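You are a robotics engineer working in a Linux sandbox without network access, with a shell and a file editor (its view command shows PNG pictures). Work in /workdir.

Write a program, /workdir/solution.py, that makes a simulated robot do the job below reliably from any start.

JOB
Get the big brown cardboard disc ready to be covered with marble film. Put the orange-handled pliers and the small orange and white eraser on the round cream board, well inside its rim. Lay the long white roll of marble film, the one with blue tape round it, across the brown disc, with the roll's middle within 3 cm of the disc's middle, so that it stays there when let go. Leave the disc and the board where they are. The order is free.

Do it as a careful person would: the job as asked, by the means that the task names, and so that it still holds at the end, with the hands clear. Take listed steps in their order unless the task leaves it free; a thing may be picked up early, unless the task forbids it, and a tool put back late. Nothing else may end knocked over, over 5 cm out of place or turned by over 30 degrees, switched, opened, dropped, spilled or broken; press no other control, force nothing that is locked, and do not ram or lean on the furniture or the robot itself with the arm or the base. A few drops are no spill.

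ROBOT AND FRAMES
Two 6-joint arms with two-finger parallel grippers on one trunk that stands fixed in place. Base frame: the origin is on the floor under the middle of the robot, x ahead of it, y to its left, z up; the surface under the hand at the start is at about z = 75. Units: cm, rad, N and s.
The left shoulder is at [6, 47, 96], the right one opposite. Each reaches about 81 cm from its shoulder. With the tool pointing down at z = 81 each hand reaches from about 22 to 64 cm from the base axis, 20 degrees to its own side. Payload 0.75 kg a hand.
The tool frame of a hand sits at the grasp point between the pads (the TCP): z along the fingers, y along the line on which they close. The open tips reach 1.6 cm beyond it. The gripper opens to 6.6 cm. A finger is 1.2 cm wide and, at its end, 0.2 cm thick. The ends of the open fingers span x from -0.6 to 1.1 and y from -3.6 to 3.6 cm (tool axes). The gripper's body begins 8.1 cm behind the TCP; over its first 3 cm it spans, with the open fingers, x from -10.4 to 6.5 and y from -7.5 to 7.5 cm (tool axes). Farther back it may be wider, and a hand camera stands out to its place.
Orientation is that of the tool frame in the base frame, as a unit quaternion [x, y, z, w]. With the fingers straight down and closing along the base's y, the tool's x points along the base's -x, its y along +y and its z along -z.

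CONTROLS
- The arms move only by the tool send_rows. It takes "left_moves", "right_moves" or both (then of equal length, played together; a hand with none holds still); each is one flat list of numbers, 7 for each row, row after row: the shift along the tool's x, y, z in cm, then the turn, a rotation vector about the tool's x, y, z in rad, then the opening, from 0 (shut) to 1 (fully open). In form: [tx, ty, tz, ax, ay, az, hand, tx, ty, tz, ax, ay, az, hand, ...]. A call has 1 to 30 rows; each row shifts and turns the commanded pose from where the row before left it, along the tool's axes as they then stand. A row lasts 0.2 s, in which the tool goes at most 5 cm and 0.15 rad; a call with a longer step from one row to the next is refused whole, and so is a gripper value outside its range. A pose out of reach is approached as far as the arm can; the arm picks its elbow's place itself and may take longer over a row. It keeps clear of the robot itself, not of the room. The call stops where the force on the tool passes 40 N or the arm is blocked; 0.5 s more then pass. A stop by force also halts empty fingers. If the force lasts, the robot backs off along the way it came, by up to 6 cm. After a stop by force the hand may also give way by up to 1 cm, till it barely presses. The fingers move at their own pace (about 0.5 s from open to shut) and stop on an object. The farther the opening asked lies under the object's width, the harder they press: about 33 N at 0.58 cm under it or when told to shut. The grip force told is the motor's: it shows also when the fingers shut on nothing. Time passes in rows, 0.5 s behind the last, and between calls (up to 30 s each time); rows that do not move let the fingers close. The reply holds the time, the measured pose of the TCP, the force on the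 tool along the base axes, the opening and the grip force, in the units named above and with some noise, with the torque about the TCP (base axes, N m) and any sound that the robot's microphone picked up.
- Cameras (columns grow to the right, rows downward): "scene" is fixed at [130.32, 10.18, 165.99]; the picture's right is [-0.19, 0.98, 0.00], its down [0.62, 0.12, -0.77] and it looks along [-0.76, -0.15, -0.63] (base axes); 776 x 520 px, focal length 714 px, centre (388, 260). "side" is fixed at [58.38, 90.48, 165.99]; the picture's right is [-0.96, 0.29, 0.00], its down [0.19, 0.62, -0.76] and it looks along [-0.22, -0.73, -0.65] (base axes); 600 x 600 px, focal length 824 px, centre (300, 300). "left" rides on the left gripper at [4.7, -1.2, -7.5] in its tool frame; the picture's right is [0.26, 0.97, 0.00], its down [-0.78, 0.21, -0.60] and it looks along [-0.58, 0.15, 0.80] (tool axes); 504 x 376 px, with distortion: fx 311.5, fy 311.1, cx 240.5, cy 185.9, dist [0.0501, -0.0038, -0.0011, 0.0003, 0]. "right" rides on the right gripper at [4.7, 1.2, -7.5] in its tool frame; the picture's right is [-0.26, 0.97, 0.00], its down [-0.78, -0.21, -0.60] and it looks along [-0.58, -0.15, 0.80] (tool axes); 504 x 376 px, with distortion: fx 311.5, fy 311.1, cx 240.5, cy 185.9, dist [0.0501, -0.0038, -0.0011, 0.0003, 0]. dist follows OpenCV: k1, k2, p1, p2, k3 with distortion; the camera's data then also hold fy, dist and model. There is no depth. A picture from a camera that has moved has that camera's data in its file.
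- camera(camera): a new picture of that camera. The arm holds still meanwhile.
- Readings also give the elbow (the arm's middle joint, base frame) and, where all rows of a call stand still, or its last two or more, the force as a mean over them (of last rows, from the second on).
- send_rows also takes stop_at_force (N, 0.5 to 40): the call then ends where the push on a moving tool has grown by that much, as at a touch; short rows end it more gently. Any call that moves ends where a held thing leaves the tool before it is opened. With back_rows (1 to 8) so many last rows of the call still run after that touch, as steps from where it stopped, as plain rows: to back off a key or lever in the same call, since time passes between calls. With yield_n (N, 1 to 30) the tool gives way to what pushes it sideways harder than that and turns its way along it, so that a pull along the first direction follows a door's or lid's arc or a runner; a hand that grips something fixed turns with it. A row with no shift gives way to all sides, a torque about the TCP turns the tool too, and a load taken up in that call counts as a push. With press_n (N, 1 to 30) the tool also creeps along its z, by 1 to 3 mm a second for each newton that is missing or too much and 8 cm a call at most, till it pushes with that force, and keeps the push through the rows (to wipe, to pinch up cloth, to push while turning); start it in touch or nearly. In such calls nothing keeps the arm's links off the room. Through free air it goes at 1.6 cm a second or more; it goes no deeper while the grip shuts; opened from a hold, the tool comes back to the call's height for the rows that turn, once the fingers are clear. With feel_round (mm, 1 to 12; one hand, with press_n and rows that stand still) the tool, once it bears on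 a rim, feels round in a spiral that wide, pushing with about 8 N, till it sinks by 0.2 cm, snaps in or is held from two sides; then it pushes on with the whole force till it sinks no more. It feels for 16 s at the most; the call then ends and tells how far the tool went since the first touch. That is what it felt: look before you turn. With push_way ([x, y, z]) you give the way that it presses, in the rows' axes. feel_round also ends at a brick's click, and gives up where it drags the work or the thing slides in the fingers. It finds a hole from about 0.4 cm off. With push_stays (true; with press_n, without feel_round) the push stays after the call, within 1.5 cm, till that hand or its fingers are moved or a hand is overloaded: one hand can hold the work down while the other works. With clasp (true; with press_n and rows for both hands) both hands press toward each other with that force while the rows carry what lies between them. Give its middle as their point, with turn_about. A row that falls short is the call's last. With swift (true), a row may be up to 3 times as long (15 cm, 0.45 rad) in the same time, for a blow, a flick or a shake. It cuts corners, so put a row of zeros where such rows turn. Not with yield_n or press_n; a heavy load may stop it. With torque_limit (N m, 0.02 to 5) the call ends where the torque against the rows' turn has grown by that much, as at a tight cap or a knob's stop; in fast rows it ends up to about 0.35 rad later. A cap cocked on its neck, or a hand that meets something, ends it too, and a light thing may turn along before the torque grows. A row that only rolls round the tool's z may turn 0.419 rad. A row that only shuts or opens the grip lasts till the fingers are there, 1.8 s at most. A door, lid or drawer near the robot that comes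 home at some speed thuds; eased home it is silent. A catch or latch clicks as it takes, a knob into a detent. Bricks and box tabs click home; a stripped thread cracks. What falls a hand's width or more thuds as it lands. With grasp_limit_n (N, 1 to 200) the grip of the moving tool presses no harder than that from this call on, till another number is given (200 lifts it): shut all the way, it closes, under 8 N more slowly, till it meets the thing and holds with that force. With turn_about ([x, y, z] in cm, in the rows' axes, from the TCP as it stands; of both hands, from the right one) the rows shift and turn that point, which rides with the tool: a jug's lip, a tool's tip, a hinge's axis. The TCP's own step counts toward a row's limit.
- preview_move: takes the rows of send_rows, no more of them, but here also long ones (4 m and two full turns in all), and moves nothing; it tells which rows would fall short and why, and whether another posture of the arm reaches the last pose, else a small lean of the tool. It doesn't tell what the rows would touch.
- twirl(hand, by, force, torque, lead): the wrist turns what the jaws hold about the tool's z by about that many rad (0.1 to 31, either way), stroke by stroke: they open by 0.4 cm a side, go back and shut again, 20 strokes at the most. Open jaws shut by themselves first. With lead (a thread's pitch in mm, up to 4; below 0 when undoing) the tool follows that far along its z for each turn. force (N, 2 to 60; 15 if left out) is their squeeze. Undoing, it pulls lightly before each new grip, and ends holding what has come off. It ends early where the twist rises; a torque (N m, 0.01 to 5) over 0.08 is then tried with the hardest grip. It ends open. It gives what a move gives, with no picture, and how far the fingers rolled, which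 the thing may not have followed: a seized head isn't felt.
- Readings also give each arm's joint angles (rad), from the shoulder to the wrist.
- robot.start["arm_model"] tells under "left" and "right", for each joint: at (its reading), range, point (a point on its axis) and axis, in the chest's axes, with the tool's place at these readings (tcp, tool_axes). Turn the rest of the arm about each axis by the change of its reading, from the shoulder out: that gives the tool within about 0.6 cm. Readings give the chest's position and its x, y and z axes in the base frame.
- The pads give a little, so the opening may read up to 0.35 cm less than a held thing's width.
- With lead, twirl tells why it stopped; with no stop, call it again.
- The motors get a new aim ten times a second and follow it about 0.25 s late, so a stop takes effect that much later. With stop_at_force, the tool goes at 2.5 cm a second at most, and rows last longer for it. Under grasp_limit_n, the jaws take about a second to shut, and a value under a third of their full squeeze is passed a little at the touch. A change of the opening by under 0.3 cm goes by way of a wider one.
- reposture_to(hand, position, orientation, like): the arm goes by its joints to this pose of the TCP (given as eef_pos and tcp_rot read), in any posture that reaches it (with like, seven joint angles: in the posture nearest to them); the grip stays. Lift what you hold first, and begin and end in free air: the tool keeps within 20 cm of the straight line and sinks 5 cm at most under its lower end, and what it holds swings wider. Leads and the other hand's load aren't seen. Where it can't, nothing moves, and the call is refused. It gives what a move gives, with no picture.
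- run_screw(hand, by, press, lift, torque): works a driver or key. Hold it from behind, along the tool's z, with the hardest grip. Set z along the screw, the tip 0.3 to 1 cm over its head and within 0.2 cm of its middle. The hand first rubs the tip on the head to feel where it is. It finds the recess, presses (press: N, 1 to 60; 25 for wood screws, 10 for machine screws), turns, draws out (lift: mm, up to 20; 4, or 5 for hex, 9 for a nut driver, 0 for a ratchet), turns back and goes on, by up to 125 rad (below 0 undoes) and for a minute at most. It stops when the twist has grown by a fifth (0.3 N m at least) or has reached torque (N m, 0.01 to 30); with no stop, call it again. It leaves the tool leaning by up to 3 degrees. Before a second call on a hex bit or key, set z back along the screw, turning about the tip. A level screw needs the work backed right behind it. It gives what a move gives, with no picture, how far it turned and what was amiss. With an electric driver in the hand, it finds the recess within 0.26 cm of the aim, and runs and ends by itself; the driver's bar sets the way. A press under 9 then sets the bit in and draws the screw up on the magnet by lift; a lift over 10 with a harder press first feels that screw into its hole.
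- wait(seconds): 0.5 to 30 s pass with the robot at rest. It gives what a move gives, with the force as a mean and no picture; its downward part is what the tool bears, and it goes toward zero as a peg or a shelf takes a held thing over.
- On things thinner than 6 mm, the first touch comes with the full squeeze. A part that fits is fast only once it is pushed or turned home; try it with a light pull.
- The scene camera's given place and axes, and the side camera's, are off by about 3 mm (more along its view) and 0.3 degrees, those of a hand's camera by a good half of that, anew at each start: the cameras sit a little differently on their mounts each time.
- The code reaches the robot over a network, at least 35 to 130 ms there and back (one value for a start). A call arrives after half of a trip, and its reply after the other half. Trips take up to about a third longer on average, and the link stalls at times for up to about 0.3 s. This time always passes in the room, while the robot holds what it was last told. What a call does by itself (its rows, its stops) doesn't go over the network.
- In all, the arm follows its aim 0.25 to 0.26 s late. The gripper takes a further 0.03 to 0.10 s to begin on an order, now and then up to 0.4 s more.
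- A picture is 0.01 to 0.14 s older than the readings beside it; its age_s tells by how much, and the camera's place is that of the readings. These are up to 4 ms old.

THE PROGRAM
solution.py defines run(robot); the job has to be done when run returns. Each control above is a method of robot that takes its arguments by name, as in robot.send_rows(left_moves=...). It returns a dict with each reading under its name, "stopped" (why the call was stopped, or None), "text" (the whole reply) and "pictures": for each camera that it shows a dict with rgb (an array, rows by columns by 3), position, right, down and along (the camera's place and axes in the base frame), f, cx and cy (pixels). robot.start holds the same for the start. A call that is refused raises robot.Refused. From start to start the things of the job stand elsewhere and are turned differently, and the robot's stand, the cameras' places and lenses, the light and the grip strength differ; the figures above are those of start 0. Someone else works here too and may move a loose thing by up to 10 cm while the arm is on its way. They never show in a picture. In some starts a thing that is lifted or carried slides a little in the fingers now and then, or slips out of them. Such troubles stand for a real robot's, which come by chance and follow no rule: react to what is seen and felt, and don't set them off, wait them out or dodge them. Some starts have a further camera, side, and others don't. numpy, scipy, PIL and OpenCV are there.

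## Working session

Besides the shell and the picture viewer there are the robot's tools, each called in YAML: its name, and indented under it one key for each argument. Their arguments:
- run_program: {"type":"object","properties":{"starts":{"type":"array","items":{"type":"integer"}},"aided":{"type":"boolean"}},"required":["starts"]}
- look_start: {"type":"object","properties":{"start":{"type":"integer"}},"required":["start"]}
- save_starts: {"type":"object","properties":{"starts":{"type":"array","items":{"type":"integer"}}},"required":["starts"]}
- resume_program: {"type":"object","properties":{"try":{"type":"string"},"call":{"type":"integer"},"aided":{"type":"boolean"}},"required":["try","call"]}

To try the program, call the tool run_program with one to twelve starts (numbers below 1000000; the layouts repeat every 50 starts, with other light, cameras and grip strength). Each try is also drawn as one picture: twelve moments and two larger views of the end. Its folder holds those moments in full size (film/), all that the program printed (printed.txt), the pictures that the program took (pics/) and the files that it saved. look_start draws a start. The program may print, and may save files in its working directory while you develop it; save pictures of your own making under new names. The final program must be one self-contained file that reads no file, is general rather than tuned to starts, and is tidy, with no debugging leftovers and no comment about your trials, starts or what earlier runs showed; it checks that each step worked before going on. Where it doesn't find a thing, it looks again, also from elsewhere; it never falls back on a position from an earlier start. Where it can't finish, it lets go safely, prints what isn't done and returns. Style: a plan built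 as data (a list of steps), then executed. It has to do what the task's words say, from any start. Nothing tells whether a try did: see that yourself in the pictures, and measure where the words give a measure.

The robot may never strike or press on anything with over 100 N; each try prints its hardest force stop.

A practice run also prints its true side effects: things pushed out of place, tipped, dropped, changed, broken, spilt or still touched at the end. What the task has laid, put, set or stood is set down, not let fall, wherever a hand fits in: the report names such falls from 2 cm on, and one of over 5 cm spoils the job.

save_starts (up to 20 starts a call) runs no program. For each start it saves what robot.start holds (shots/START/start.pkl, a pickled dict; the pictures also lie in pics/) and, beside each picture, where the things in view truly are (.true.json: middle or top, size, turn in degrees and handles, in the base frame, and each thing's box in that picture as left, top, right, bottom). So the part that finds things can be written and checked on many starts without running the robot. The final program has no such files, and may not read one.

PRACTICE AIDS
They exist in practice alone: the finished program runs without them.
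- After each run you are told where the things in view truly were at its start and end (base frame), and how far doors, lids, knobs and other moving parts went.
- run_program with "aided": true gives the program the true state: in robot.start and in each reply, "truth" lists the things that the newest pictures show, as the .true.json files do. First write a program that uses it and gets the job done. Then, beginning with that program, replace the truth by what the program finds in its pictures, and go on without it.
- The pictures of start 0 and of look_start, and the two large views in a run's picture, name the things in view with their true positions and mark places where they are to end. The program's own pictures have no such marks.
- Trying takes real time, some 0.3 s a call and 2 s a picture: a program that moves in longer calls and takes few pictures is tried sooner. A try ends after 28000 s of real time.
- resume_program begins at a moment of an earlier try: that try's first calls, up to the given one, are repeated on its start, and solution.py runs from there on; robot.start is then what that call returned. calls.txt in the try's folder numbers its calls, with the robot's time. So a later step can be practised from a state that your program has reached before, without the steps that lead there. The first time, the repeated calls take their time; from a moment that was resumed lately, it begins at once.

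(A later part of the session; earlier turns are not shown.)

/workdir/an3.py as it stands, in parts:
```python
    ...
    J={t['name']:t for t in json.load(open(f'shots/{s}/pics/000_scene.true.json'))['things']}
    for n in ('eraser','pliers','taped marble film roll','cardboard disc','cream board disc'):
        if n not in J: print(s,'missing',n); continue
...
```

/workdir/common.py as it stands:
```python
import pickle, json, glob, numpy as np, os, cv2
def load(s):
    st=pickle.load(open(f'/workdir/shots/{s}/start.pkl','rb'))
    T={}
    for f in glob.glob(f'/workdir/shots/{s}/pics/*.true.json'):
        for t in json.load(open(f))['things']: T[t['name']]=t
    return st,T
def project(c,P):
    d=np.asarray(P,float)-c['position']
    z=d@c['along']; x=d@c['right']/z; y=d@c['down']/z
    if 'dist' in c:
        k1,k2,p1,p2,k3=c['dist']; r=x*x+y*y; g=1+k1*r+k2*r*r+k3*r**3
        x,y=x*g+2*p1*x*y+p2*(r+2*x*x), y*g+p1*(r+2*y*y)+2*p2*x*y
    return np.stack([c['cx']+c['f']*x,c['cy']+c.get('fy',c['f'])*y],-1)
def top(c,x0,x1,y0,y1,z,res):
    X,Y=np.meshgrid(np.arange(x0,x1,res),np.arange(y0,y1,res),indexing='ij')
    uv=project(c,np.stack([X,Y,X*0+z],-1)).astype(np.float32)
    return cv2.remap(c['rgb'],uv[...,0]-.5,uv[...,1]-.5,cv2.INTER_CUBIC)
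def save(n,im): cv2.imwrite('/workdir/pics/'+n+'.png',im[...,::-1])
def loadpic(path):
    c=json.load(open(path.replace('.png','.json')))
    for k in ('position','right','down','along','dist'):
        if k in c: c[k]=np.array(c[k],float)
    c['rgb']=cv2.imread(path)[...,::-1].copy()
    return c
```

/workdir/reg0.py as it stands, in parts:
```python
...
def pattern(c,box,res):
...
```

```bash
mkdir -p /workdir/src; cd /workdir; cat > src/a_vision.py <<'E'
"""Clear the brown cardboard disc and lay the roll of marble film across it.

All places are measured in the frame of the fixed scene camera.  The arms' readings are off
by some degrees, so a hand finds its true pose by matching the table's marble veins in its own
picture with those in the scene picture.  Units: cm, rad, N.
"""
from dataclasses import dataclass

import cv2
import numpy as np
from scipy.optimize import least_squares, minimize
from scipy.spatial.transform import Rotation

TABLE_Z = 75.0
TABLE_AREA = (8.0, 95.0, -62.0, 62.0)      # x from, x to, y from, y to
UP = np.array([0.0, 0.0, 1.0])


# ---------------------------------------------------------------- geometry

def heading(yaw):
    return np.array([np.cos(yaw), np.sin(yaw)])


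def bearing(vector):
    return float(np.arctan2(vector[1], vector[0]))


def wrap(angle, period=2 * np.pi):
    return (angle + period / 2) % period - period / 2


def ramp(value, zero, one):
    return np.clip((value - zero) / (one - zero), 0.0, 1.0)


def blur(image, sigma):
    return cv2.GaussianBlur(image, (0, 0), sigma)


def square(centre, half):
    return centre[0] - half, centre[0] + half, centre[1] - half, centre[1] + half


@dataclass
class Spot:
    """Where a thing lies on the table."""
    xy: np.ndarray
    yaw: float = 0.0
    match: float = 1.0

    def to_table(self, points):
        c, s = heading(self.yaw)
        return self.xy + np.asarray(points, float) @ np.array([[c, s], [-s, c]])

    def __str__(self):
        return f"({self.xy[0]:.1f}, {self.xy[1]:.1f}) at {np.degrees(self.yaw):.0f} deg"


# ---------------------------------------------------------------- pictures

class View:
    """A picture together with the pose of its camera."""

    def __init__(self, picture, hidden=None):
        self.lens = picture
        self.position = np.array(picture["position"], float)
        self.axes = np.column_stack([picture[k] for k in ("right", "down", "along")])
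        self.rgb = self._white_balanced(np.asarray(picture["rgb"], np.float32))
        self.black = self.rgb.max(axis=2) < 0.35
        self.clear = np.ones(self.black.shape, np.float32)
        self.clear[:2] = self.clear[-2:] = self.clear[:, :2] = self.clear[:, -2:] = 0
        if hidden is not None:
            self.clear[cv2.dilate((hidden & self.black).astype(np.uint8), np.ones((7, 7))) > 0] = 0

    @staticmethod
    def _white_balanced(rgb):
        """Scale the colours so that the marble, the grey thing with veins, reads about 1."""
        grey = rgb.mean(axis=2)
        greyish = (rgb.min(axis=2) > 0.72 * rgb.max(axis=2)) & (rgb.max(axis=2) < 250)
        greyish &= grey > 0.55 * np.percentile(grey, 90)
        fine = np.log(blur(grey, 1.0) + 5) - np.log(blur(grey, 3.0) + 5)
        marble = greyish & (blur(np.minimum(np.abs(fine), 0.05), 5.0) > 0.012)
        pixels = rgb[marble] if marble.sum() > 500 else rgb[grey >= np.median(grey)]
        tint = np.median((pixels + 1) / (pixels[:, 1:2] + 1), axis=0)
        return (rgb / (np.clip(tint, 0.85, 1.15) * np.percentile(pixels[:, 1], 70))).astype(np.float32)

    def top(self, area, step, z):
        """The plane at height z seen from above (rows along x), and which cells are in sight."""
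        x, y = np.meshgrid(np.arange(area[0], area[1], step), np.arange(area[2], area[3], step),
                           indexing="ij")
        rays = (np.dstack([x, y, np.full_like(x, z)]) - self.position) @ self.axes
        ahead = rays[..., 2] > 0.6 * np.linalg.norm(rays, axis=2)
        depth = np.where(ahead, rays[..., 2], 1e3)
        u, v = rays[..., 0] / depth, rays[..., 1] / depth
        k1, k2, p1, p2, k3 = self.lens.get("dist", np.zeros(5))
        r = u * u + v * v
        gain = 1 + r * (k1 + r * (k2 + r * k3))
        u, v = (u * gain + 2 * p1 * u * v + p2 * (r + 2 * u * u),
                v * gain + 2 * p2 * u * v + p1 * (r + 2 * v * v))
        col = (self.lens["cx"] - 0.5 + self.lens["f"] * u).astype(np.float32)
        row = (self.lens["cy"] - 0.5 + self.lens.get("fy", self.lens["f"]) * v).astype(np.float32)
        seen = ahead & (cv2.remap(self.clear, col, row, cv2.INTER_NEAREST) > 0)
        return cv2.remap(self.rgb, col, row, cv2.INTER_LINEAR), seen


def colour_map(rgb, colour, step):
    """How surely (0 to 1) each cell of a top view has the named colour."""
    if colour == "cream":
        rgb = blur(rgb, 0.3 / step)
    r, g, b = np.moveaxis(rgb + 0.02, 2, 0)
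    bright = np.maximum(np.maximum(r, g), b)
    warmth = (r - b) / bright
    hue = (g - b) / np.maximum(r - b, 0.01)
    if colour == "black":
        return np.maximum(ramp(bright, 0.26, 0.18),
                          ramp(bright, 0.55, 0.42) * ramp(np.abs(warmth), 0.32, 0.24))
    lit = ramp(bright, 0.18, 0.26)
    if colour == "red":
        return lit * ramp(warmth, 0.3, 0.45) * ramp(hue, 0.3, 0.24)
    if colour == "orange":
        return lit * ramp(warmth, 0.25, 0.4) * ramp(hue, 0.22, 0.28) * ramp(hue, 0.5, 0.44)
    if colour == "brown":
        return lit * ramp(warmth, 0.17, 0.27) * ramp(hue, 0.42, 0.48) * ramp(hue, 0.8, 0.7)
    if colour == "blue":
        return lit * ramp(-warmth, 0.22, 0.42) * ramp((g - r) / bright, 0.36, 0.28)
    grey = ramp(bright, 0.35, 0.5) * ramp(np.abs(warmth), 0.22, 0.14)
    if colour == "cream":
        return grey * ramp(np.log(g / b) - 0.7 * np.log(r / g), 0.012, 0.036)
    return grey


# ---------------------------------------------------------------- camera pose from the marble

VEIN_STEP = 0.2


def veins(view):
    """The table's pattern from above, freed of light and shade, and where it is in sight."""
    rgb, seen = view.top(TABLE_AREA, VEIN_STEP, TABLE_Z)
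    grey = rgb.mean(axis=2)
    seen &= (grey > 0.38) & (rgb.min(axis=2) > 0.7 * rgb.max(axis=2))
    seen = cv2.erode(seen.astype(np.float32), np.ones((5, 5)))

    def mean(image, radius):
        return blur(image * seen, radius / VEIN_STEP) / (blur(seen, radius / VEIN_STEP) + 1e-6)

    shade = np.log(grey + 0.03)
    detail = (mean(shade, 0.15) - mean(shade, 0.8)) * seen
    return (detail / np.sqrt(mean(detail ** 2, 1.5) + 0.015 ** 2)).astype(np.float32), seen


def vein_pairs(view, pattern, search, size):
    """Table points as the view places them, and the same points as the pattern places them."""
    own, seen = veins(view)
    reach, half = int(search / VEIN_STEP), int(size / VEIN_STEP)
    padded = np.pad(pattern, reach)
    pairs = []
    for i in range(half, own.shape[0] - half, 9):
        for j in range(half, own.shape[1] - half, 9):
            cells = np.s_[i - half:i + half + 1, j - half:j + half + 1]
            if not seen[i, j] or seen[cells].mean() < 0.7 or own[cells].std() < 0.5:
                continue
            window = padded[i - half:i + half + 1 + 2 * reach, j - half:j + half + 1 + 2 * reach]
            score = cv2.matchTemplate(window, own[cells], cv2.TM_CCORR) / np.sum(own[cells] ** 2)
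            a, b = np.unravel_index(score.argmax(), score.shape)
            if score[a, b] < 0.3 or min(a, b) == 0 or max(a, b) == 2 * reach:
                continue
            peak = [0.5 * (s[0] - s[2]) / (s[0] - 2 * s[1] + s[2] - 1e-9)
                    for s in (score[a - 1:a + 2, b], score[a, b - 1:b + 2])]
            pairs.append([[i, j], [i + a + peak[0] - reach, j + b + peak[1] - reach]])
    pairs = np.reshape(pairs, (-1, 2, 2)) * VEIN_STEP + TABLE_AREA[::2]
    return pairs[:, 0], pairs[:, 1]


def register(view, pattern, pivot, doubt_turn, doubt_shift):
    """Correct the view's pose so that its veins fall on the pattern.

    Returns the correction as a turn about the pivot and a shift, or None without a sure match.
    """
    axes, position = view.axes, view.position
    doubt = np.repeat([doubt_turn, doubt_shift], 3)

    def corrected(change):
        turn = Rotation.from_rotvec(change[:3]).as_matrix()
        return turn @ axes, pivot + turn @ (position - pivot) + change[3:]

    def misfit(change, rays, points, slack):
        turned, eye = corrected(change)
        ways = rays @ turned.T
        hits = eye[:2] + ways[:, :2] * (TABLE_Z - eye[2]) / ways[:, 2:]
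        return np.concatenate([((hits - points) / slack).ravel(), change / doubt])

    change = np.zeros(6)
    for search, size, slack in ((8.0, 3.5, 0.6), (2.0, 2.5, 0.3), (0.8, 2.0, 0.2)):
        own, true = vein_pairs(view, pattern, search, size)
        agree = cv2.findHomography(own, true, cv2.RANSAC, slack)[1] if len(own) >= 15 else None
        if agree is None or agree.sum() < max(15, 0.25 * len(own)):
            view.axes, view.position = axes, position
            return None
        agree = agree.ravel() > 0
        rays = (np.insert(own[agree], 2, TABLE_Z, axis=1) - view.position) @ view.axes
        change = least_squares(misfit, change, args=(rays, true[agree], slack), loss="soft_l1").x
        view.axes, view.position = corrected(change)
    return Rotation.from_rotvec(change[:3]), change[3:]


# ---------------------------------------------------------------- the things and their looks

def bar(start, end, half_width):
    return np.array([(start, -half_width), (end, -half_width), (end, half_width), (start, half_width)])


def circle(radius):
    return radius * heading(np.linspace(0, 2 * np.pi, 60, endpoint=False)).T


def both_sides(points):
    return [np.array(points), np.array(points) * (1, -1)]


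def prism(colour, outlines, bottom, top):
    """A solid as a stack of slices: (height over the table, colour, outline)."""
    return [(z, colour, outline) for z in np.linspace(bottom, top, 1 + int((top - bottom) / 0.25))
            for outline in outlines]


def tube(colour, start, end, radius):
    return [(radius * (1 - np.cos(a)), colour, bar(start, end, radius * np.sin(a)))
            for a in np.linspace(0.2, np.pi - 0.2, 15)]


@dataclass(eq=False)
class Thing:
    name: str
    slices: list            # what it looks like
    colours: dict           # the colours it is known by, with their weights
    outline: np.ndarray     # what it covers on the table, long axis first
    period: float           # the turn after which it looks the same (0: round)
    step: float             # cell size for the fine fit

    @property
    def radius(self):
        return np.linalg.norm(self.outline, axis=1).max()

    @property
    def height(self):
        return max(z for z, _, _ in self.slices)


ROLL_RADIUS = 2.1
DISC = Thing("brown disc", prism("brown", [circle(14.4)], 0.3, 0.3), {"brown": 1},
             circle(14.4), 0, 0.2)
BOARD = Thing("cream board", prism("cream", [circle(15.5)], 0.2, 0.2), {"cream": 1},
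              circle(15.5), 0, 0.2)
PLIERS = Thing(
    "pliers",
    prism("black", both_sides([(-9.0, 0), (-9.0, 0.25), (-7.5, 0.7), (-5.3, 1.1), (-4.2, 1.2),
                               (-1.9, 2.05), (-0.9, 2.1), (-0.9, 0)]), 0.75, 1.25)
    + prism("red", both_sides([(-0.8, 0.35), (-1.0, 1.5), (-0.8, 2.6), (-0.4, 2.95), (-0.1, 2.6),
                               (0.5, 2.6), (5.0, 2.9), (8.2, 2.7), (9.2, 2.2), (8.9, 1.6),
                               (5.8, 1.4), (1.9, 0.55)]), 0.45, 1.55)
    + prism("black", both_sides([(0.4, 2.65), (0.55, 1.8), (0.9, 1.55), (1.8, 1.55), (2.3, 2.05),
                                 (6.5, 2.2), (8.2, 2.45), (8.3, 2.75), (5.0, 2.95)]), 0.45, 1.55),
    {"red": 1, "black": 0.5},
    np.array([(-9.1, -0.4), (-0.5, -3), (9.2, -3), (9.2, 3), (-0.5, 3), (-9.1, 0.4)]), 2 * np.pi, 0.08)
ERASER = Thing(
    "eraser",
    prism("white", [bar(-3.1, -0.8, 1.1)], 0.3, 1.5) + prism("orange", [bar(-0.8, 2.9, 1.1)], 0.3, 1.5),
    {"orange": 1, "white": 0.3}, bar(-3.1, 3.1, 1.1), 2 * np.pi, 0.06)
ROLL = Thing(
    "film roll",
    tube("white", -22.5, -18.0, ROLL_RADIUS) + tube("blue", -18.0, -16.0, ROLL_RADIUS)
    + tube("white", -16.0, 16.0, ROLL_RADIUS)
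    + tube("blue", 16.0, 18.0, ROLL_RADIUS) + tube("white", 18.0, 22.5, ROLL_RADIUS),
    {"blue": 1}, bar(-22.5, 22.5, ROLL_RADIUS), np.pi, 0.12)


class Canvas:
    """One view's top picture of an area, for comparison with drawings of one thing."""

    def __init__(self, view, thing, area, step, lift=0.0):
        self.thing, self.area, self.step = thing, area, step
        self.slices = sorted(thing.slices, key=lambda s: s[0])
        self.eye = view.position - (TABLE_Z + lift) * UP
        self.level = 0.6 * thing.height
        rgb, seen = view.top(area, step, TABLE_Z + lift + self.level)
        self.maps = {c: (colour_map(rgb, c, step) * seen).astype(np.float32) for c in thing.colours}
        if "black" not in thing.colours:
            seen = seen * (1 - colour_map(rgb, "black", step))
        self.seen = seen.astype(np.float32)

    def draw(self, spot, corner, shape):
        """The thing at a spot as this camera would see it: one layer for each of its colours."""
        colours = list(self.thing.colours)
        image = np.zeros((*shape, len(colours)), np.uint8)
        for z, colour, outline in self.slices:
            scale = (self.eye[2] - self.level) / (self.eye[2] - z)
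            points = self.eye[:2] + (spot.to_table(outline) - self.eye[:2]) * scale
            cells = np.round((points - corner)[:, ::-1] * 16 / self.step).astype(np.int32)
            cv2.fillPoly(image, [cells], [255 * (colour == c) for c in colours], cv2.LINE_AA, 4)
        return {c: image[..., k].astype(np.float32) / 255 for k, c in enumerate(colours)}

    def halo(self, layers):
        """The strip round a drawing, where the thing's colours should have ended."""
        body = np.minimum(sum(layers.values()), 1)
        width = 2 * int(np.clip(0.15 * self.thing.radius, 0.8, 1.5) / self.step) + 1
        return cv2.dilate(body, cv2.getStructuringElement(cv2.MORPH_ELLIPSE, (width, width))) - body

    def search(self):
        """The spot in the whole area that looks most like the thing."""
        half = int((self.thing.radius + 4) / self.step)
        middle = np.reshape(self.area, (2, 2)).mean(axis=1)
        turn = min(0.2, 1.2 / self.thing.radius)
        best, best_score = None, -np.inf
        for yaw in np.arange(0, self.thing.period or turn, turn):
            layers = self.draw(Spot(middle, yaw), middle - half * self.step, (2 * half + 1,) * 2)
            halo, score = self.halo(layers), 0
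            for colour, weight in self.thing.colours.items():
                kernel = layers[colour] / layers[colour].sum() - halo / halo.sum()
                score = score + weight * cv2.filter2D(self.maps[colour], -1, kernel,
                                                      borderType=cv2.BORDER_CONSTANT)
            if score.max() > best_score:
                cell = np.unravel_index(score.argmax(), score.shape)
                best = Spot(np.multiply(cell, self.step) + self.area[::2], yaw)
                best_score = score.max()
        return best

    def agreement(self, spot):
        """Area where drawing and picture agree in colour, less the area where they differ."""
        layers = self.draw(spot, self.area[::2], self.seen.shape)
        return self.step ** 2 * sum(weight * float(np.sum(layers[c] * (2 * self.maps[c] - self.seen)))
                                    for c, weight in self.thing.colours.items())

    def judge(self, spot):
        """The share of the thing's main colour that is in sight, and how well that part matches."""
        layers = self.draw(spot, self.area[::2], self.seen.shape)
        colour = next(iter(self.thing.colours))
        body, halo = layers[colour], self.halo(layers)
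        inside = np.sum(body * self.maps[colour]) / (np.sum(body * self.seen) + 1e-6)
        outside = np.sum(halo * self.maps[colour]) / (np.sum(halo * self.seen) + 1e-6)
        return np.sum(body * self.seen) / (body.sum() + 1e-6), inside - outside


MIN_MATCH = 0.5


def refine(thing, views, spot, lift=0.0, min_share=0.6):
    """Fit the thing near a spot to the views; None if it does not show there."""
    canvases = [Canvas(v, thing, square(spot.xy, thing.radius + 5), thing.step, lift) for v in views]

    def moved(change):
        return Spot(spot.xy + change[:2], spot.yaw + change[2] / thing.radius)

    fit = minimize(lambda change: -sum(c.agreement(moved(change)) for c in canvases), np.zeros(3),
                   method="Nelder-Mead",
                   options={"initial_simplex": np.vstack([np.zeros(3), 0.5 * np.eye(3)]) - 0.12,
                            "xatol": 0.02, "fatol": 0.02, "maxfev": 150})
    found = moved(fit.x)
    shares, matches = np.transpose([c.judge(found) for c in canvases])
    found.match = float(shares @ matches / (shares.sum() + 1e-6))
    return found if shares.sum() >= min_share and found.match >= MIN_MATCH else None


def locate(thing, views, area=TABLE_AREA, lift=0.0):
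    """Search each view for the thing and keep the find that fits them all best."""
    guesses = [Canvas(v, thing, area, 0.25, lift).search() for v in views]
    finds = [spot for spot in (refine(thing, views, guess, lift) for guess in guesses) if spot]
    return max(finds, key=lambda spot: spot.match, default=None)
E
cat > t_vis.py <<'E'
import sys,time; sys.path.insert(0,'src')
from a_vision import *
import a_vision as V
from common import load
np.set_printoptions(suppress=True,linewidth=200,precision=2)
V.MIN_MATCH=0
names={DISC:'cardboard disc',BOARD:'cream board disc',PLIERS:'pliers',ERASER:'eraser',ROLL:'taped marble film roll'}
for s in range(int(sys.argv[1]),int(sys.argv[2])):
    st,T=load(s); v=View(st['pictures'][sys.argv[3]]); out=''; t0=time.time(); off=None
    for th,n in names.items():
        f=locate(th,[v])
        if f is None: out+='| %s NONE '%th.name[:3]; continue
        e=f.xy-T[n]['centre'][:2]
        if th is PLIERS: e=f.to_table([-4,0])-T['pliers handle']['pivot'][:2]
        if off is None: off=e.copy()
        else: e=e-off
        out+='| %s %5.2f %5.2f %4.1f m%.2f '%(th.name[0],*e,np.degrees(wrap(f.yaw-np.radians(T[n]['yaw']+180),th.period)) if th.period else 0,f.match)
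    print('%2d'%s,out,'%.1fs'%(time.time()-t0))
E
python3 t_vis.py 0 40 scene
```

```text
 0 | b -1.31 -0.43  0.0 m0.76 | c  0.03 -0.15  0.0 m0.89 | p  0.11 -0.19  1.1 m0.96 | e -0.06  0.01 -1.1 m0.88 | f  0.41  0.09 -0.1 m0.85  2.4s
 1 | b -0.50  0.62  0.0 m0.76 | c  0.18 -0.07  0.0 m0.90 | p -0.18 -0.62 -0.0 m0.96 | e -0.06 -0.32 -1.7 m0.75 | f  0.15 -0.23 -0.2 m0.84  2.4s
 2 | b  0.31  0.11  0.0 m0.82 | c  0.01 -0.16  0.0 m0.79 | p -0.06 -0.52  0.3 m0.96 | e -0.03 -0.32 -0.6 m0.84 | f -0.07 -0.17  0.1 m0.85  2.3s
 3 | b  0.31  0.44  0.0 m0.82 | c -0.39 -0.19  0.0 m0.95 | p -0.20 -0.33  0.0 m0.95 | e -0.16 -0.16 -2.1 m0.83 | f -0.07 -0.06 -0.2 m0.87  2.4s
 4 | b -0.61  0.19  0.0 m0.80 | c -0.42 -0.38  0.0 m0.95 | p -0.19 -0.43  0.4 m0.94 | e -0.16 -0.19 -1.8 m0.86 | f -0.02 -0.10  0.0 m0.85  2.4s
 5 | b  0.57  0.26  0.0 m0.83 | c -0.14 -0.23  0.0 m0.94 | p -0.01 -0.36  0.7 m0.93 | e -0.11 -0.19 -2.5 m0.74 | f -0.11 -0.20 -0.2 m0.85  2.3s
 6 | b  0.18  0.70  0.0 m0.81 | c -0.54 -0.53  0.0 m0.94 | p -0.07 -0.65  0.7 m0.96 | e -0.08 -0.46 -1.3 m0.78 | f -0.12 -0.26  0.1 m0.83  2.3s
 7 | b -0.31  0.93  0.0 m0.83 | c -0.27 -0.94  0.0 m0.68 | p -0.00 -0.54  0.4 m0.96 | e -0.13 -0.37 -0.0 m0.82 | f  0.00 -0.47 -0.3 m0.81  2.3s
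 8 | b  0.12  0.08  0.0 m0.78 | c -0.36 -0.16  0.0 m0.89 | p -0.15 -0.56  0.8 m0.94 | e -0.25 -0.30 -1.5 m0.78 | f  0.13 -0.10 -0.1 m0.81  2.3s
 9 | b  0.30  0.93  0.0 m0.81 | c -0.02 -0.15  0.0 m0.93 | p -0.21 -0.53 -0.1 m0.96 | e -0.07 -0.34 -0.7 m0.85 | f -0.08 -0.40 -0.5 m0.86  2.4s
10 | b  0.42  0.08  0.0 m0.82 | c -0.33 -0.18  0.0 m0.91 | p  0.13 -0.29  0.9 m0.94 | e -0.22 -0.14 -0.2 m0.84 | f -0.03 -0.21 -0.1 m0.84  2.5s
11 | b -0.04  0.07  0.0 m0.81 | c -0.04 -0.18  0.0 m0.92 | p -0.07 -0.10  0.5 m0.95 | e -0.10  0.18 -3.5 m0.88 | f  0.16  0.18  0.1 m0.83  2.4s
12 | b -0.27  0.70  0.0 m0.79 | c -0.48 -0.25  0.0 m0.95 | p -0.15 -0.47  0.0 m0.97 | e -0.13 -0.29 -1.7 m0.82 | f -0.02 -0.23 -0.2 m0.85  2.3s
13 | b  0.02  0.75  0.0 m0.78 | c -0.37 -0.36  0.0 m0.91 | p -0.08 -0.68  0.9 m0.95 | e -0.23 -0.46 -2.7 m0.69 | f -0.03 -0.17 -0.0 m0.72  2.3s
14 | b  0.29  1.03  0.0 m0.83 | c -0.27 -0.78  0.0 m0.93 | p  0.03 -0.44  0.8 m0.95 | e -0.15 -0.31 -3.1 m0.87 | f -0.07 -0.47 -0.3 m0.78  2.3s
15 | b  0.43  0.20  0.0 m0.80 | c -0.38 -0.34  0.0 m0.92 | p -0.00 -0.53  0.9 m0.96 | e -0.14 -0.36 -2.0 m0.80 | f -0.03 -0.23 -0.2 m0.83  2.4s
16 | b  0.67  0.46  0.0 m0.83 | c -0.15 -0.42  0.0 m0.89 | p -0.08 -0.37  0.7 m0.95 | e -0.26 -0.25 -2.1 m0.93 | f -0.35 -0.28  0.0 m0.85  2.4s
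17 | b  0.32  0.63  0.0 m0.84 | c -0.37 -0.58  0.0 m0.94 | p -0.05 -0.45  0.9 m0.93 | e -0.19 -0.24 -0.4 m0.73 | f -0.26 -0.16 -0.0 m0.79  2.3s
18 | b -0.85  0.39  0.0 m0.82 | c  0.08 -0.19  0.0 m0.92 | p -0.05 -0.48  0.7 m0.94 | e -0.22 -0.23 -2.5 m0.77 | f  0.10 -0.31 -0.4 m0.82  2.3s
19 | b  0.42  0.67  0.0 m0.83 | c -0.15 -0.12  0.0 m0.91 | p -0.00 -0.48  0.5 m0.97 | e -0.00 -0.23 -0.9 m0.87 | f  0.08 -0.26 -0.1 m0.85  2.3s
20 | b  0.38  0.62  0.0 m0.84 | c -0.17 -0.15  0.0 m0.93 | p -0.07 -0.45  0.3 m0.96 | e -0.11 -0.20 -3.3 m0.87 | f -0.08 -0.14 -0.1 m0.84  2.4s
21 | b  0.39  0.90  0.0 m0.82 | c -0.21 -0.03  0.0 m0.94 | p -0.01 -0.23  0.8 m0.86 | e -0.22 -0.15 -3.4 m0.53 | f  0.11 -0.10  0.1 m0.82  2.3s
22 | b  0.83 -0.60  0.0 m0.82 | c -0.52 -0.05  0.0 m0.89 | p -0.82 -0.19 -0.1 m0.95 | e -0.63  0.00 -2.9 m0.75 | f -0.32  0.09  0.2 m0.83  2.3s
23 | b -0.07 -0.55  0.0 m0.74 | c  0.13  0.14  0.0 m0.87 | p  0.07 -0.20  0.8 m0.96 | e -0.07 -0.05 -1.0 m0.88 | f  0.41  0.22 -0.2 m0.86  2.4s
24 | b  0.15 -0.62  0.0 m0.76 | c -0.14 -0.01  0.0 m0.92 | p -0.14 -0.32  0.9 m0.93 | e -0.23 -0.15 -0.7 m0.63 | f  0.12  0.01  0.1 m0.83  2.4s
25 | b -0.28  0.12  0.0 m0.81 | c -0.02 -0.08  0.0 m0.92 | p -0.02 -0.33  0.8 m0.92 | e -0.14 -0.14 -2.4 m0.67 | f  0.12 -0.11 -0.3 m0.84  2.4s
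26 | b  0.25  0.17  0.0 m0.83 | c -0.39 -0.33  0.0 m0.93 | p -0.04 -0.28  0.7 m0.96 | e -0.18 -0.18 -2.7 m0.92 | f -0.07 -0.08  0.0 m0.87  2.5s
27 | b  0.36 -0.37  0.0 m0.87 | c -0.21 -0.24  0.0 m0.93 | p -0.01  0.18  0.2 m0.96 | e -0.03  0.30 -1.6 m0.90 | f -0.35  0.13 -0.5 m0.70  2.5s
28 | b -0.21 -0.46  0.0 m0.73 | c -0.06  0.43  0.0 m0.72 | p -0.18 -0.60  0.1 m0.96 | e -0.21 -0.22  4.6 m0.71 | f  0.19  0.13 -0.1 m0.81  2.4s
29 | b  0.02  0.77  0.0 m0.70 | c  0.21  0.38  0.0 m0.85 | p -0.15  0.10  0.0 m0.97 | e -0.18  0.29 -4.6 m0.87 | f  0.15  0.56  0.3 m0.66  2.6s
30 | b -0.54 -0.64  0.0 m0.80 | c  0.20  0.08  0.0 m0.93 | p  0.06 -0.21  0.4 m0.92 | e  0.06 -0.02 -4.3 m0.64 | f  0.18 -0.00 -0.3 m0.87  2.5s
31 | b -0.01 -0.02  0.0 m0.84 | c -0.11 -0.41  0.0 m0.89 | p  0.04 -0.09  1.2 m0.94 | e -0.14  0.14 -1.9 m0.91 | f -0.07  0.08  0.2 m0.84  2.4s
32 | b  1.15  0.72  0.0 m0.83 | c -0.51 -0.54  0.0 m0.93 | p  0.01 -0.43  1.0 m0.96 | e -0.27 -0.34 -1.2 m0.90 | f -0.22 -0.40  0.0 m0.82  2.4s
33 | b -0.72 -0.70  0.0 m0.75 | c -0.10  0.38  0.0 m0.92 | p  0.20 -0.16  0.9 m0.96 | e  0.22  0.03 -0.7 m0.91 | f  0.47  0.29  0.5 m0.86  2.6s
34 | b  0.14  1.78  0.0 m0.84 | c -0.15 -0.41  0.0 m0.91 | p -0.09 -0.59  0.2 m0.95 | e -0.10 -0.37 -2.1 m0.84 | f  0.03 -0.55 -0.5 m0.82  2.4s
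35 | b  0.70  0.13  0.0 m0.83 | c -1.14 -0.91  0.0 m0.89 | p  0.13 -0.51  0.9 m0.95 | e -0.14 -0.36  0.0 m0.90 | f -0.28 -0.37  0.2 m0.75  2.4s
36 | b -0.13  0.13  0.0 m0.81 | c -0.33 -0.23  0.0 m0.93 | p -0.17 -0.38  0.4 m0.95 | e -0.16 -0.24 -3.2 m0.84 | f  0.00 -0.09 -0.1 m0.86  2.4s
37 | b -0.33 -0.36  0.0 m0.71 | c -0.51  0.22  0.0 m0.90 | p -0.26 -0.12  1.7 m0.94 | e -0.59  0.27 -3.1 m0.80 | f  0.08  0.45  0.0 m0.75  2.4s
38 | b  0.35  1.34  0.0 m0.84 | c -0.46 -0.50  0.0 m0.90 | p -0.16 -0.59 -0.4 m0.94 | e -0.18 -0.43 -1.9 m0.76 | f -0.13 -0.35 -0.0 m0.79  2.5s
39 | b  0.54  0.79  0.0 m0.86 | c -0.21 -0.35  0.0 m0.84 | p  0.02 -0.46  0.9 m0.94 | e -0.23 -0.31  1.0 m0.77 | f -0.09 -0.34  0.0 m0.80  2.5s
```

```bash
cd /workdir; cat > t_dbg.py <<'E'
import sys,time; sys.path.insert(0,'src')
from a_vision import *
import a_vision as V
from common import load,save
def panel(v,th,f,half=None,centre=None,size=240,lift=0):
    half=half or th.radius+3
    cv=Canvas(v,th,square(f.xy if centre is None else centre,half),2*half/size+1e-9,lift)
    rgb,seen=v.top(cv.area,cv.step,TABLE_Z+lift+cv.level)
    L=cv.draw(f,cv.area[::2],seen.shape)
    a=(np.clip(rgb*200,0,255)).astype(np.uint8).copy(); b=np.zeros_like(a)
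    for k,c in enumerate(th.colours): b[...,k]=cv.maps[c]*255
    b[...,2]=(1-cv.seen)*120
    for c in L:
        cs,_=cv2.findContours((L[c]>.5).astype(np.uint8),cv2.RETR_LIST,cv2.CHAIN_APPROX_NONE)
        cv2.drawContours(b,cs,-1,(255,255,255),1)
    return np.hstack([a,b])[:size,:2*size]
if __name__=='__main__':
  V.MIN_MATCH=0; ims=[]
  for s in (21,24,30,25,28,13):
    st,T=load(s); v=View(st['pictures']['scene']); f=locate(ERASER,[v]); ims.append(panel(v,ERASER,f))
  for s in (27,29,9):
    st,T=load(s); v=View(st['pictures']['scene']); f=locate(ROLL,[v])
    for e in (-17,17): ims.append(panel(v,ROLL,f,7,f.to_table([e,0])))
  save('a',np.vstack([np.hstack(ims[i:i+3]) for i in range(0,12,3)]))
E
python3 t_dbg.py
```

```text
(no output)
```

View /workdir/pics/a.png

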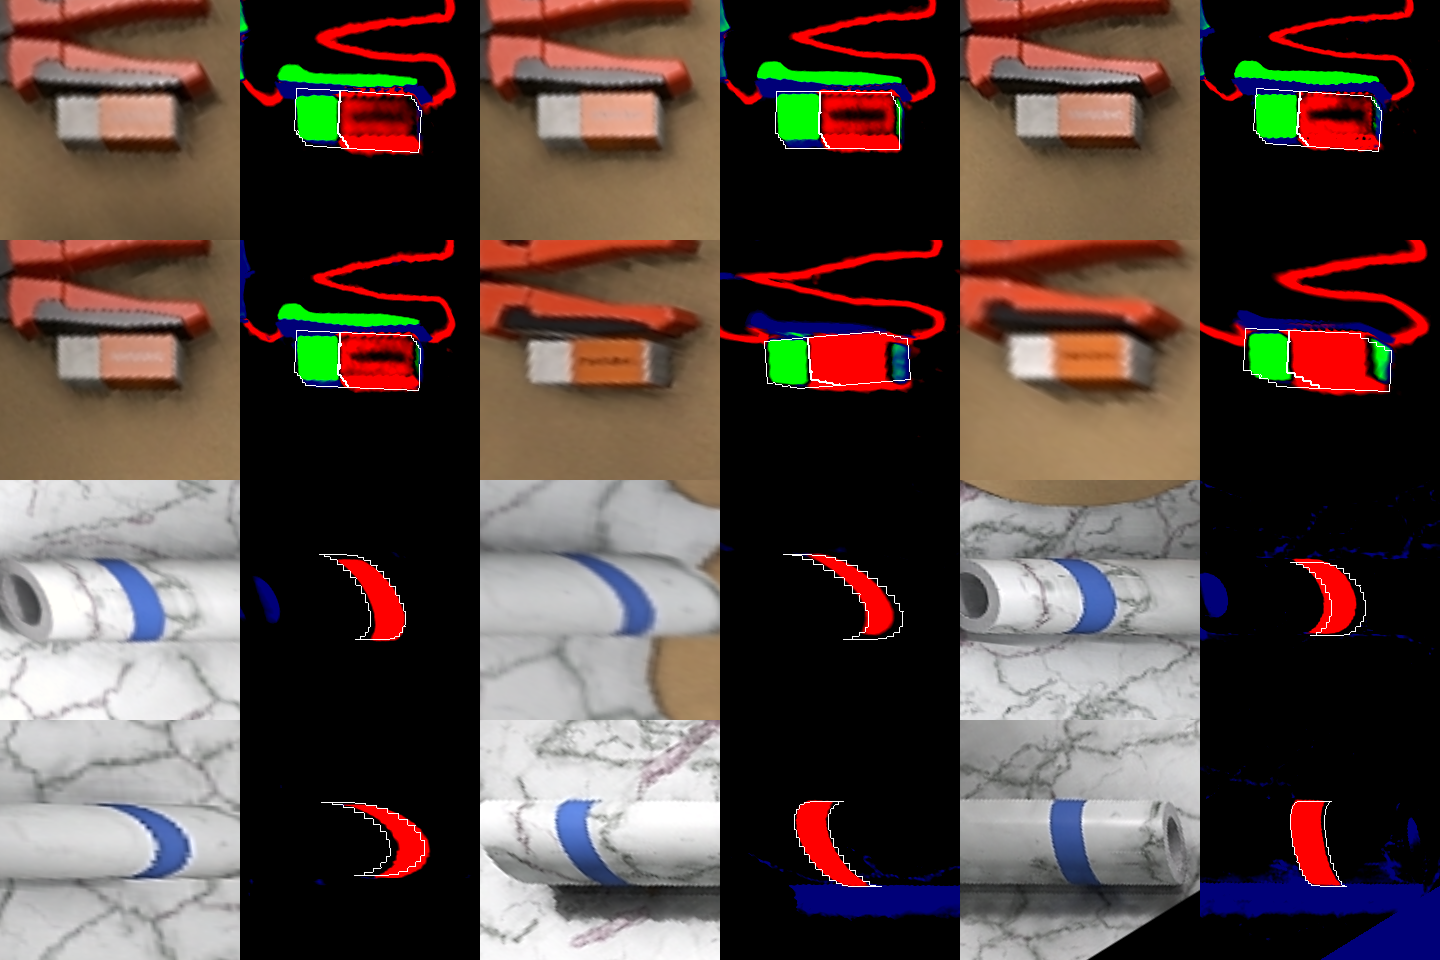

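```bash
cd /workdir; python3 - <<'E'
s=open('src/a_vision.py').read()
s=s.replace('ramp(warmth, 0.3, 0.45) * ramp(hue, 0.3, 0.24)','ramp(warmth, 0.22, 0.34) * ramp(hue, 0.3, 0.24)')
s=s.replace('ramp(warmth, 0.25, 0.4) * ramp(hue, 0.22, 0.28)','ramp(warmth, 0.17, 0.26) * ramp(hue, 0.22, 0.28)')
s=s.replace('for c in colours], cv2.LINE_AA, 4)','for c in colours], shift=4)')
s=s.replace('''    prism("white", [bar(-3.1, -0.8, 1.1)], 0.3, 1.5) + prism("orange", [bar(-0.8, 2.9, 1.1)], 0.3, 1.5),''','''    prism("white", [bar(-3.1, -0.85, 1.1), bar(2.9, 3.1, 1.1)], 0.3, 1.5)
    + prism("orange", [bar(-0.85, 2.9, 1.1)], 0.3, 1.5),''')
open('src/a_vision.py','w').write(s)
E
cat > t_roll.py <<'E'
import sys,time; sys.path.insert(0,'src')
from a_vision import *
import a_vision as V
from common import load
R=[]
for s in range(0,40,3):
    st,T=load(s); v=View(st['pictures']['scene']); f=locate(ROLL,[v]); row=[]
    for c in (16.6,16.8,17,17.2):
        th=Thing('r',tube("white", -22.5, -c-1, 2.1) + tube("blue", -c-1, -c+1, 2.1)+ tube("white", -c+1, c-1, 2.1)+ tube("blue", c-1, c+1, 2.1) + tube("white", c+1, 22.5, 2.1),{"blue": 1}, bar(-22.5, 22.5, ROLL_RADIUS), np.pi, 0.12)
        row.append(refine(th,[v],f).match)
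    R.append(row)
print(np.mean(R,0),np.min(R,0))
E
python3 t_roll.py
cat > solution.py <<'E'
import numpy as np, pickle
from scipy.spatial.transform import Rotation as Rot
DOWN=Rot.from_quat([0,1,0,0])
def ori(yaw,lean=0): return Rot.from_euler('z',yaw,degrees=True)*Rot.from_euler('y',-lean,degrees=True)*DOWN
def run(robot):
    log=[]; rng=np.random.default_rng(int(abs(robot.start['left_eef_pos'][0])*100))
    cmd={h:(np.array(robot.start[h+'_eef_pos']),Rot.from_quat(robot.start[h+'_tcp_rot'])) for h in ('left','right')}
    def move(h,p,R,op=1,step=3,**k):
        p=np.array(p,float); p0,R0=cmd[h]; w=(R0.inv()*R).as_rotvec()
        n=int(max(1,np.ceil(np.linalg.norm(p-p0)/step),np.ceil(np.linalg.norm(w)/0.12)))
        rows=[[*(R0*Rot.from_rotvec(w*i/n)).inv().apply((p-p0)/n),*(w/n),op] for i in range(n)]
        for i in range(0,n,30):
            r=robot.send_rows(**{h+'_moves':[float(v) for r in rows[i:i+30] for v in r]},**k)
        cmd[h]=(p,R)
        log.append((h,p0,R0.as_quat(),p,R.as_quat(),step,r))
        if r['stopped']: print(r['stopped'])
    for h,sg in (('left',1),('right',-1)):
        move(h,[22,sg*28,104],ori(-sg*50)); move(h,[8,sg*22,104],ori(-sg*85))
    for c in ('scene','side'): robot.camera(camera=c)
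    for h,sg in (('left',1),('right',-1)):
        move(h,[22,sg*28,104],ori(-sg*50))
        for k in range(28):
            az=rng.uniform(35,65); lean=rng.choice([0,0,15,30]); r=rng.uniform(36,56)+20*np.sin(np.radians(lean))
            p=[6+r*np.cos(np.radians(az)),sg*(47-r*np.sin(np.radians(az))),rng.uniform(85,94)]
            move(h,p,ori(-sg*az+rng.uniform(-35,35),lean),step=rng.choice([1,3]))
        move(h,[22,sg*28,104],ori(-sg*50)); move(h,[8,sg*22,104],ori(-sg*85))
    pickle.dump(log,open('log.pkl','wb'))
E
```

```text
[0.71128745 0.81051161 0.8434907  0.79325407] [0.62721825 0.73213845 0.72714782 0.66432023]
```

run_program:
  starts: [1,22,27]

```text
start 1: the program ran to its end; ended at 169 s after 68 calls; force stops 0; side effects: none; picture: runs/004_start1/film.png
truly, at the start (base frame, cm): eraser middle [35.3, -15.5, 75.9], turned -90.0 degrees; cream board top [28.2, 14.0, 75.2], turned -168.0 degrees; pliers middle [30.1, -20.0, 76.0], turned -90.0 degrees; taped marble film roll middle [61.9, -3.4, 77.1], turned -90.0 degrees; brown cardboard disc top [31.0, -20.0, 75.3], turned -90.0 degrees; pliers handle middle [32.5, -17.9, 76.0], turned to -0.0 degrees (shut 0.0, open 22.0); cream board disc middle [26.1, 13.6, 75.1], turned -168.0 degrees; cardboard disc middle [31.0, -20.0, 75.2], turned -90.0 degrees; plain cardboard petal middle [45.4, 27.5, 75.1], turned -76.0 degrees; glue gun stand middle [49.3, -44.3, 76.6], turned to -0.0 degrees (shut 0.0, open 135.0); mirror piece middle [42.0, 35.9, 75.5], turned -1.0 degrees; mirror piece middle [44.9, 36.2, 75.5], turned 34.0 degrees; mirror piece middle [47.2, 35.9, 75.5], turned 29.0 degrees; mirror piece middle [47.1, 38.0, 75.5], turned 82.0 degrees; plain cardboard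 petal middle [59.4, 27.8, 75.1], turned -98.0 degrees; mirror piece middle [44.2, 39.3, 75.5], turned 46.0 degrees
truly, at the end (base frame, cm): eraser middle [35.3, -15.5, 75.9], turned -90.0 degrees; cream board top [28.2, 14.0, 75.2], turned -168.0 degrees; pliers middle [30.1, -20.0, 76.0], turned -90.0 degrees; taped marble film roll middle [61.9, -3.4, 77.1], turned -90.0 degrees; brown cardboard disc top [31.0, -20.0, 75.3], turned -90.0 degrees; cream board disc middle [26.1, 13.6, 75.1], turned -168.0 degrees; cardboard disc middle [31.0, -20.0, 75.2], turned -90.0 degrees; pliers handle middle [32.5, -17.9, 76.0], turned to -0.0 degrees (shut 0.0, open 22.0)
truly, parts that move: pliers handle turns from 0 (shut) to 22 (open) degrees: -0 at the start, -0 to -0 on the way, -0 at the end; glue gun stand turns from 0 (shut) to 135 (open) degrees: -0 at the start, -0 to -0 on the way, -0 at the end; glue gun trigger turns from 0 (shut) to 16 (open) degrees: -0 at the start, -0 to -0 on the way, -0 at the end

start 22: the program ran to its end; ended at 178 s after 68 calls; force stops 0; side effects: none; picture: runs/004_start22/film.png
truly, at the start (base frame, cm): eraser middle [35.2, -14.7, 75.9], turned -135.0 degrees; cream board top [50.7, 12.0, 75.2], turned 138.0 degrees; pliers middle [28.4, -14.2, 76.0], turned -135.0 degrees; taped marble film roll middle [61.7, -26.0, 77.1], turned -135.0 degrees; brown cardboard disc top [29.0, -14.8, 75.3], turned -135.0 degrees; pliers handle middle [31.5, -14.5, 76.0], turned to -0.0 degrees (shut 0.0, open 22.0); cardboard disc middle [29.0, -14.8, 75.2], turned -135.0 degrees; glue gun stand middle [24.8, -44.9, 76.6], turned to -0.0 degrees (shut 0.0, open 135.0); cream board disc middle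 [49.2, 13.4, 75.1], turned 138.0 degrees; glue gun middle [23.1, -51.9, 77.8], turned 79.0 degrees; loaded glue stick middle [22.4, -55.9, 86.8], turned 79.0 degrees; glue gun trigger middle [22.8, -53.4, 79.4], turned to -0.0 degrees (shut 0.0, open 16.0)
truly, at the end (base frame, cm): eraser middle [35.2, -14.7, 75.9], turned -135.0 degrees; cream board top [50.7, 12.0, 75.2], turned 138.0 degrees; pliers middle [28.4, -14.2, 76.0], turned -135.0 degrees; taped marble film roll middle [61.7, -26.0, 77.1], turned -135.0 degrees; brown cardboard disc top [29.0, -14.8, 75.3], turned -135.0 degrees; cardboard disc middle [29.0, -14.8, 75.2], turned -135.0 degrees; pliers handle middle [31.5, -14.5, 76.0], turned to -0.0 degrees (shut 0.0, open 22.0); glue gun stand middle [24.8, -44.9, 76.6], turned to -0.0 degrees (shut 0.0, open 135.0); loaded glue stick middle [22.4, -55.9, 86.8], turned 79.0 degrees; glue gun middle [23.1, -51.9, 77.8], turned 79.0 degrees; glue gun trigger middle [22.8, -53.4, 79.4], turned to -0.0 degrees (shut 0.0, open 16.0)
truly, parts that move: pliers handle turns from 0 (shut) to 22 (open) degrees: -0 at the start, -0 to -0 on the way, -0 at the end; glue gun stand turns from 0 (shut) to 135 (open) degrees: -0 at the start, -0 to -0 on the way, -0 at the end; glue gun trigger turns from 0 (shut) to 16 (open) degrees: -0 at the start, -0 to -0 on the way, -0 at the end

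start 27: the program ran to its end; ended at 165 s after 68 calls; force stops 0; side effects: none; picture: runs/004_start27/film.png
truly, at the start (base frame, cm): eraser middle [40.3, -10.5, 75.9], turned -90.0 degrees; cream board top [32.7, 19.4, 75.2], turned -100.0 degrees; pliers middle [35.1, -15.0, 76.0], turned -90.0 degrees; taped marble film roll middle [60.4, 4.6, 77.1], turned -90.0 degrees; brown cardboard disc top [36.0, -15.0, 75.3], turned -90.0 degrees; cream board disc middle [32.3, 17.3, 75.1], turned -100.0 degrees; plain cardboard petal middle [50.4, 32.5, 75.1], turned -76.0 degrees; pliers handle middle [37.5, -12.9, 76.0], turned to -0.0 degrees (shut 0.0, open 22.0); cardboard disc middle [36.0, -15.0, 75.2], turned -90.0 degrees; mirror piece middle [47.0, 40.9, 75.5], turned -1.0 degrees; mirror piece middle [49.9, 41.2, 75.5], turned 34.0 degrees; mirror piece middle [47.3, 43.0, 75.5], turned -7.0 degrees; mirror piece middle [52.2, 40.9, 75.5], turned 29.0 degrees; mirror piece middle [45.6, 45.0, 75.5], turned -44.0 degrees; mirror piece middle [49.2, 44.3, 75.5], turned 46.0 degrees; mirror piece middle [52.1, 43.0, 75.5], turned 82.0 degrees
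truly, at the end (base frame, cm): eraser middle [40.3, -10.5, 75.9], turned -90.0 degrees; cream board top [32.7, 19.4, 75.2], turned -100.0 degrees; pliers middle [35.1, -15.0, 76.0], turned -90.0 degrees; taped marble film roll middle [60.4, 4.6, 77.1], turned -90.0 degrees; brown cardboard disc top [36.0, -15.0, 75.3], turned -90.0 degrees; cream board disc middle [32.3, 17.3, 75.1], turned -100.0 degrees; cardboard disc middle [36.0, -15.0, 75.2], turned -90.0 degrees; pliers handle middle [37.5, -12.9, 76.0], turned to -0.0 degrees (shut 0.0, open 22.0)
truly, parts that move: pliers handle turns from 0 (shut) to 22 (open) degrees: -0 at the start, -0 to -0 on the way, -0 at the end; glue gun stand turns from 0 (shut) to 135 (open) degrees: -0 at the start, -0 to -0 on the way, -0 at the end
```

```bash
cd /workdir; cat > an4.py <<'E'
import pickle, numpy as np
from scipy.spatial.transform import Rotation as Rot, Slerp
from common import *
np.set_printoptions(suppress=True,linewidth=200,precision=2)
TOOL=Rot.from_matrix([[0,0,-1],[0,1,0],[1,0,0]])
def joints(S,p,R,U=30.59,F=30.0,H=20.0):
    w=p-H*R.apply([0,0,1])-S; d=np.linalg.norm(w); az=np.arctan2(w[1],w[0])
    rise=np.arcsin(w[2]/d)+np.arccos((U*U+d*d-F*F)/(2*U*d)); bend=np.pi-np.arccos((U*U+F*F-d*d)/(2*U*F))
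    return np.array([az,rise,bend,*(Rot.from_euler('ZY',[az,bend-rise]).inv()*R*TOOL).as_euler('XYX')])
for s in (1,22,27):
    log=pickle.load(open(f'runs/004_start{s}/log.pkl','rb'))
    for hand,sg in (('left',1),('right',-1)):
        S=np.array([6,47*sg,96.]); E=[];D=[];Q=[];V=[]
        for h,p0,q0,p,q,step,r in log:
            if h!=hand: continue
            R=Rot.from_quat(q); qc=joints(S,p,R); qm=joints(S,np.array(r[h+'_eef_pos']),Rot.from_quat(r[h+'_tcp_rot']))
            qb=joints(S,p0+(p-p0)*.6,Slerp([0,1],Rot.from_quat([q0,q]))(.6))
            E.append(np.degrees(qm-qc)); D.append(np.degrees(qc-qb)); Q.append(qm); V.append(step)
        E,D,Q,V=map(np.array,(E,D,Q,V))
        if s==1: print(Q[5],log[9][-1][hand+'_joint angles'])
        out=''
        for j in range(6):
            a=E[D[:,j]>1.5,j]; b=E[D[:,j]<-1.5,j]
            out+=' | +%5.2f(%.2f) -%5.2f(%.2f)'%(a.mean(),a.std(),b.mean(),b.std())
        print(s,hand[0],out)
        if s==1 and hand=='right':
            for i in np.argsort(Q[:,1]): print(np.degrees(Q[i,1:3]),D[i,1:3],E[i,1:3],V[i])
ims=[loadpic(sorted(glob.glob(f'runs/004_start{s}/pics/*scene.png'))[-1])['rgb'] for s in (1,22,27)]
save('a',np.hstack([cv2.resize(i,(582,390),interpolation=cv2.INTER_AREA) for i in ims]))
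E
python3 an4.py
```

```text
[-0.69  1.17  1.67 -0.01  1.09 -0.42] [1.117, 0.295, 0.0, 1.852, -0.11, 0.738, 0.356]
1 l  | +-0.03(0.13) - 0.09(0.22) | +-0.92(0.47) - 1.02(0.40) | +-0.23(0.34) - 0.88(0.74) | +-0.11(0.52) - 0.29(0.59) | +-0.54(0.46) - 0.30(0.31) | +-0.30(0.43) - 0.05(0.41)
[ 0.98  1.12  1.72 -0.01  0.99  0.35] [1.501, -0.37, 0.0, 2.005, -0.014, 1.501, 0.019]
1 r  | +-0.06(0.14) - 0.19(0.15) | +-1.60(0.39) - 0.59(0.31) | +-0.70(0.32) - 0.39(0.43) | +-0.13(0.34) - 0.29(0.36) | +-0.10(0.26) - 0.39(0.29) | +-0.21(0.34) - 0.34(0.35)
[30.11 40.04] [-0.7  -0.31] [-1.31 -0.85] 1
[30.22 39.12] [-15.99 -30.98] [ 0.01 -0.01] 3
[31.79 30.11] [-3.12 -7.75] [-0.12 -0.66] 1
[32.47 30.43] [ -5.71 -16.77] [0.57 0.26] 1
[36.1  43.72] [ -9.25 -18.31] [0.71 0.79] 3
[36.46 41.49] [-15.19 -29.61] [0.8  0.82] 3
[40.26 49.95] [-14.28 -21.69] [0.5  0.42] 1
[41.07 63.2 ] [-6.72 -8.81] [0.63 0.55] 3
[42.81 48.39] [ -8.68 -18.04] [0.61 0.21] 3
[49.97 77.19] [-7.22 -6.15] [0.45 0.02] 1
[50.17 72.78] [-0.83 -3.67] [-0.62 -0.02] 1
[50.51 80.68] [-7.29 -6.46] [0.6  0.33] 3
[51.1  69.47] [-4.8 -8. ] [0.54 0.4 ] 1
[52.27 76.49] [4.54 9.16] [-1.74 -0.67] 1
[53.54 80.81] [-3.5  -0.33] [0.35 0.01] 1
[55.52 81.58] [-20.52 -15.37] [0.97 1.04] 3
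[56.01 82.67] [-3.56 -6.95] [0.9  0.91] 1
[56.19 78.54] [2.47 2.83] [-2.1 -0.4] 3
[59.22 86.33] [ 7.53 13.68] [-1.88 -0.82] 3
[59.71 92.08] [-4.1  -4.64] [1.05 0.72] 3
[59.78 87.71] [3.24 2.73] [-2.01 -1.09] 3
[60.23 98.45] [4.46 6.88] [-1.24 -0.33] 1
[61.7  89.46] [ 8.11 16.55] [-1.82 -0.69] 1
[62.03 95.06] [ 8.72 18.66] [-1.64 -0.57] 3
[62.07 84.27] [10.75 12.51] [-1.8  -1.33] 3
[64.41 98.68] [ 7.23 16.2 ] [-1.5  -0.22] 1
[65.38 93.22] [4.66 5.89] [-1.67 -0.81] 1
[70.66 93.92] [2.48 1.12] [-1.63 -0.93] 3
[ 98.44 102.68] [12.64  2.21] [-1.13 -1.02] 3
[ 98.98 103.31] [13.78  9.28] [-0.58 -0.39] 3
[ 99.48 103.16] [-2.38 -1.95] [ 0.38 -0.16] 3
[100.14 104.18] [-2.38 -1.95] [1.04 0.87] 3
[100.29 104.34] [-2.02 -1.64] [0.72 0.64] 3
22 l  | +-0.12(0.15) - 0.10(0.16) | +-1.40(0.44) - 0.88(0.23) | +-0.50(0.23) - 0.65(0.25) | +-0.56(0.52) --0.07(0.33) | +-0.36(0.29) - 0.44(0.25) | +-0.13(0.32) - 0.66(0.48)
22 r  | +-0.15(0.22) - 0.16(0.18) | +-1.47(0.43) - 0.29(0.22) | +-0.57(0.21) - 0.42(0.27) | +-0.36(0.37) --0.03(0.35) | +-0.29(0.25) - 0.47(0.21) | +-0.19(0.24) - 0.43(0.31)
27 l  | +-0.15(0.18) - 0.13(0.27) | +-1.31(0.48) - 1.13(0.43) | +-0.15(0.29) - 0.94(0.72) | +-0.05(0.50) - 0.28(0.51) | +-0.67(0.39) - 0.04(0.42) | + 0.12(0.37) - 0.64(0.53)
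27 r  | +-0.06(0.19) - 0.17(0.18) | +-1.26(0.51) - 0.84(0.25) | +-0.39(0.24) - 0.80(0.49) | + 0.24(0.34) - 0.43(0.41) | +-0.40(0.30) - 0.27(0.54) | +-0.19(0.30) - 0.21(0.32)
```

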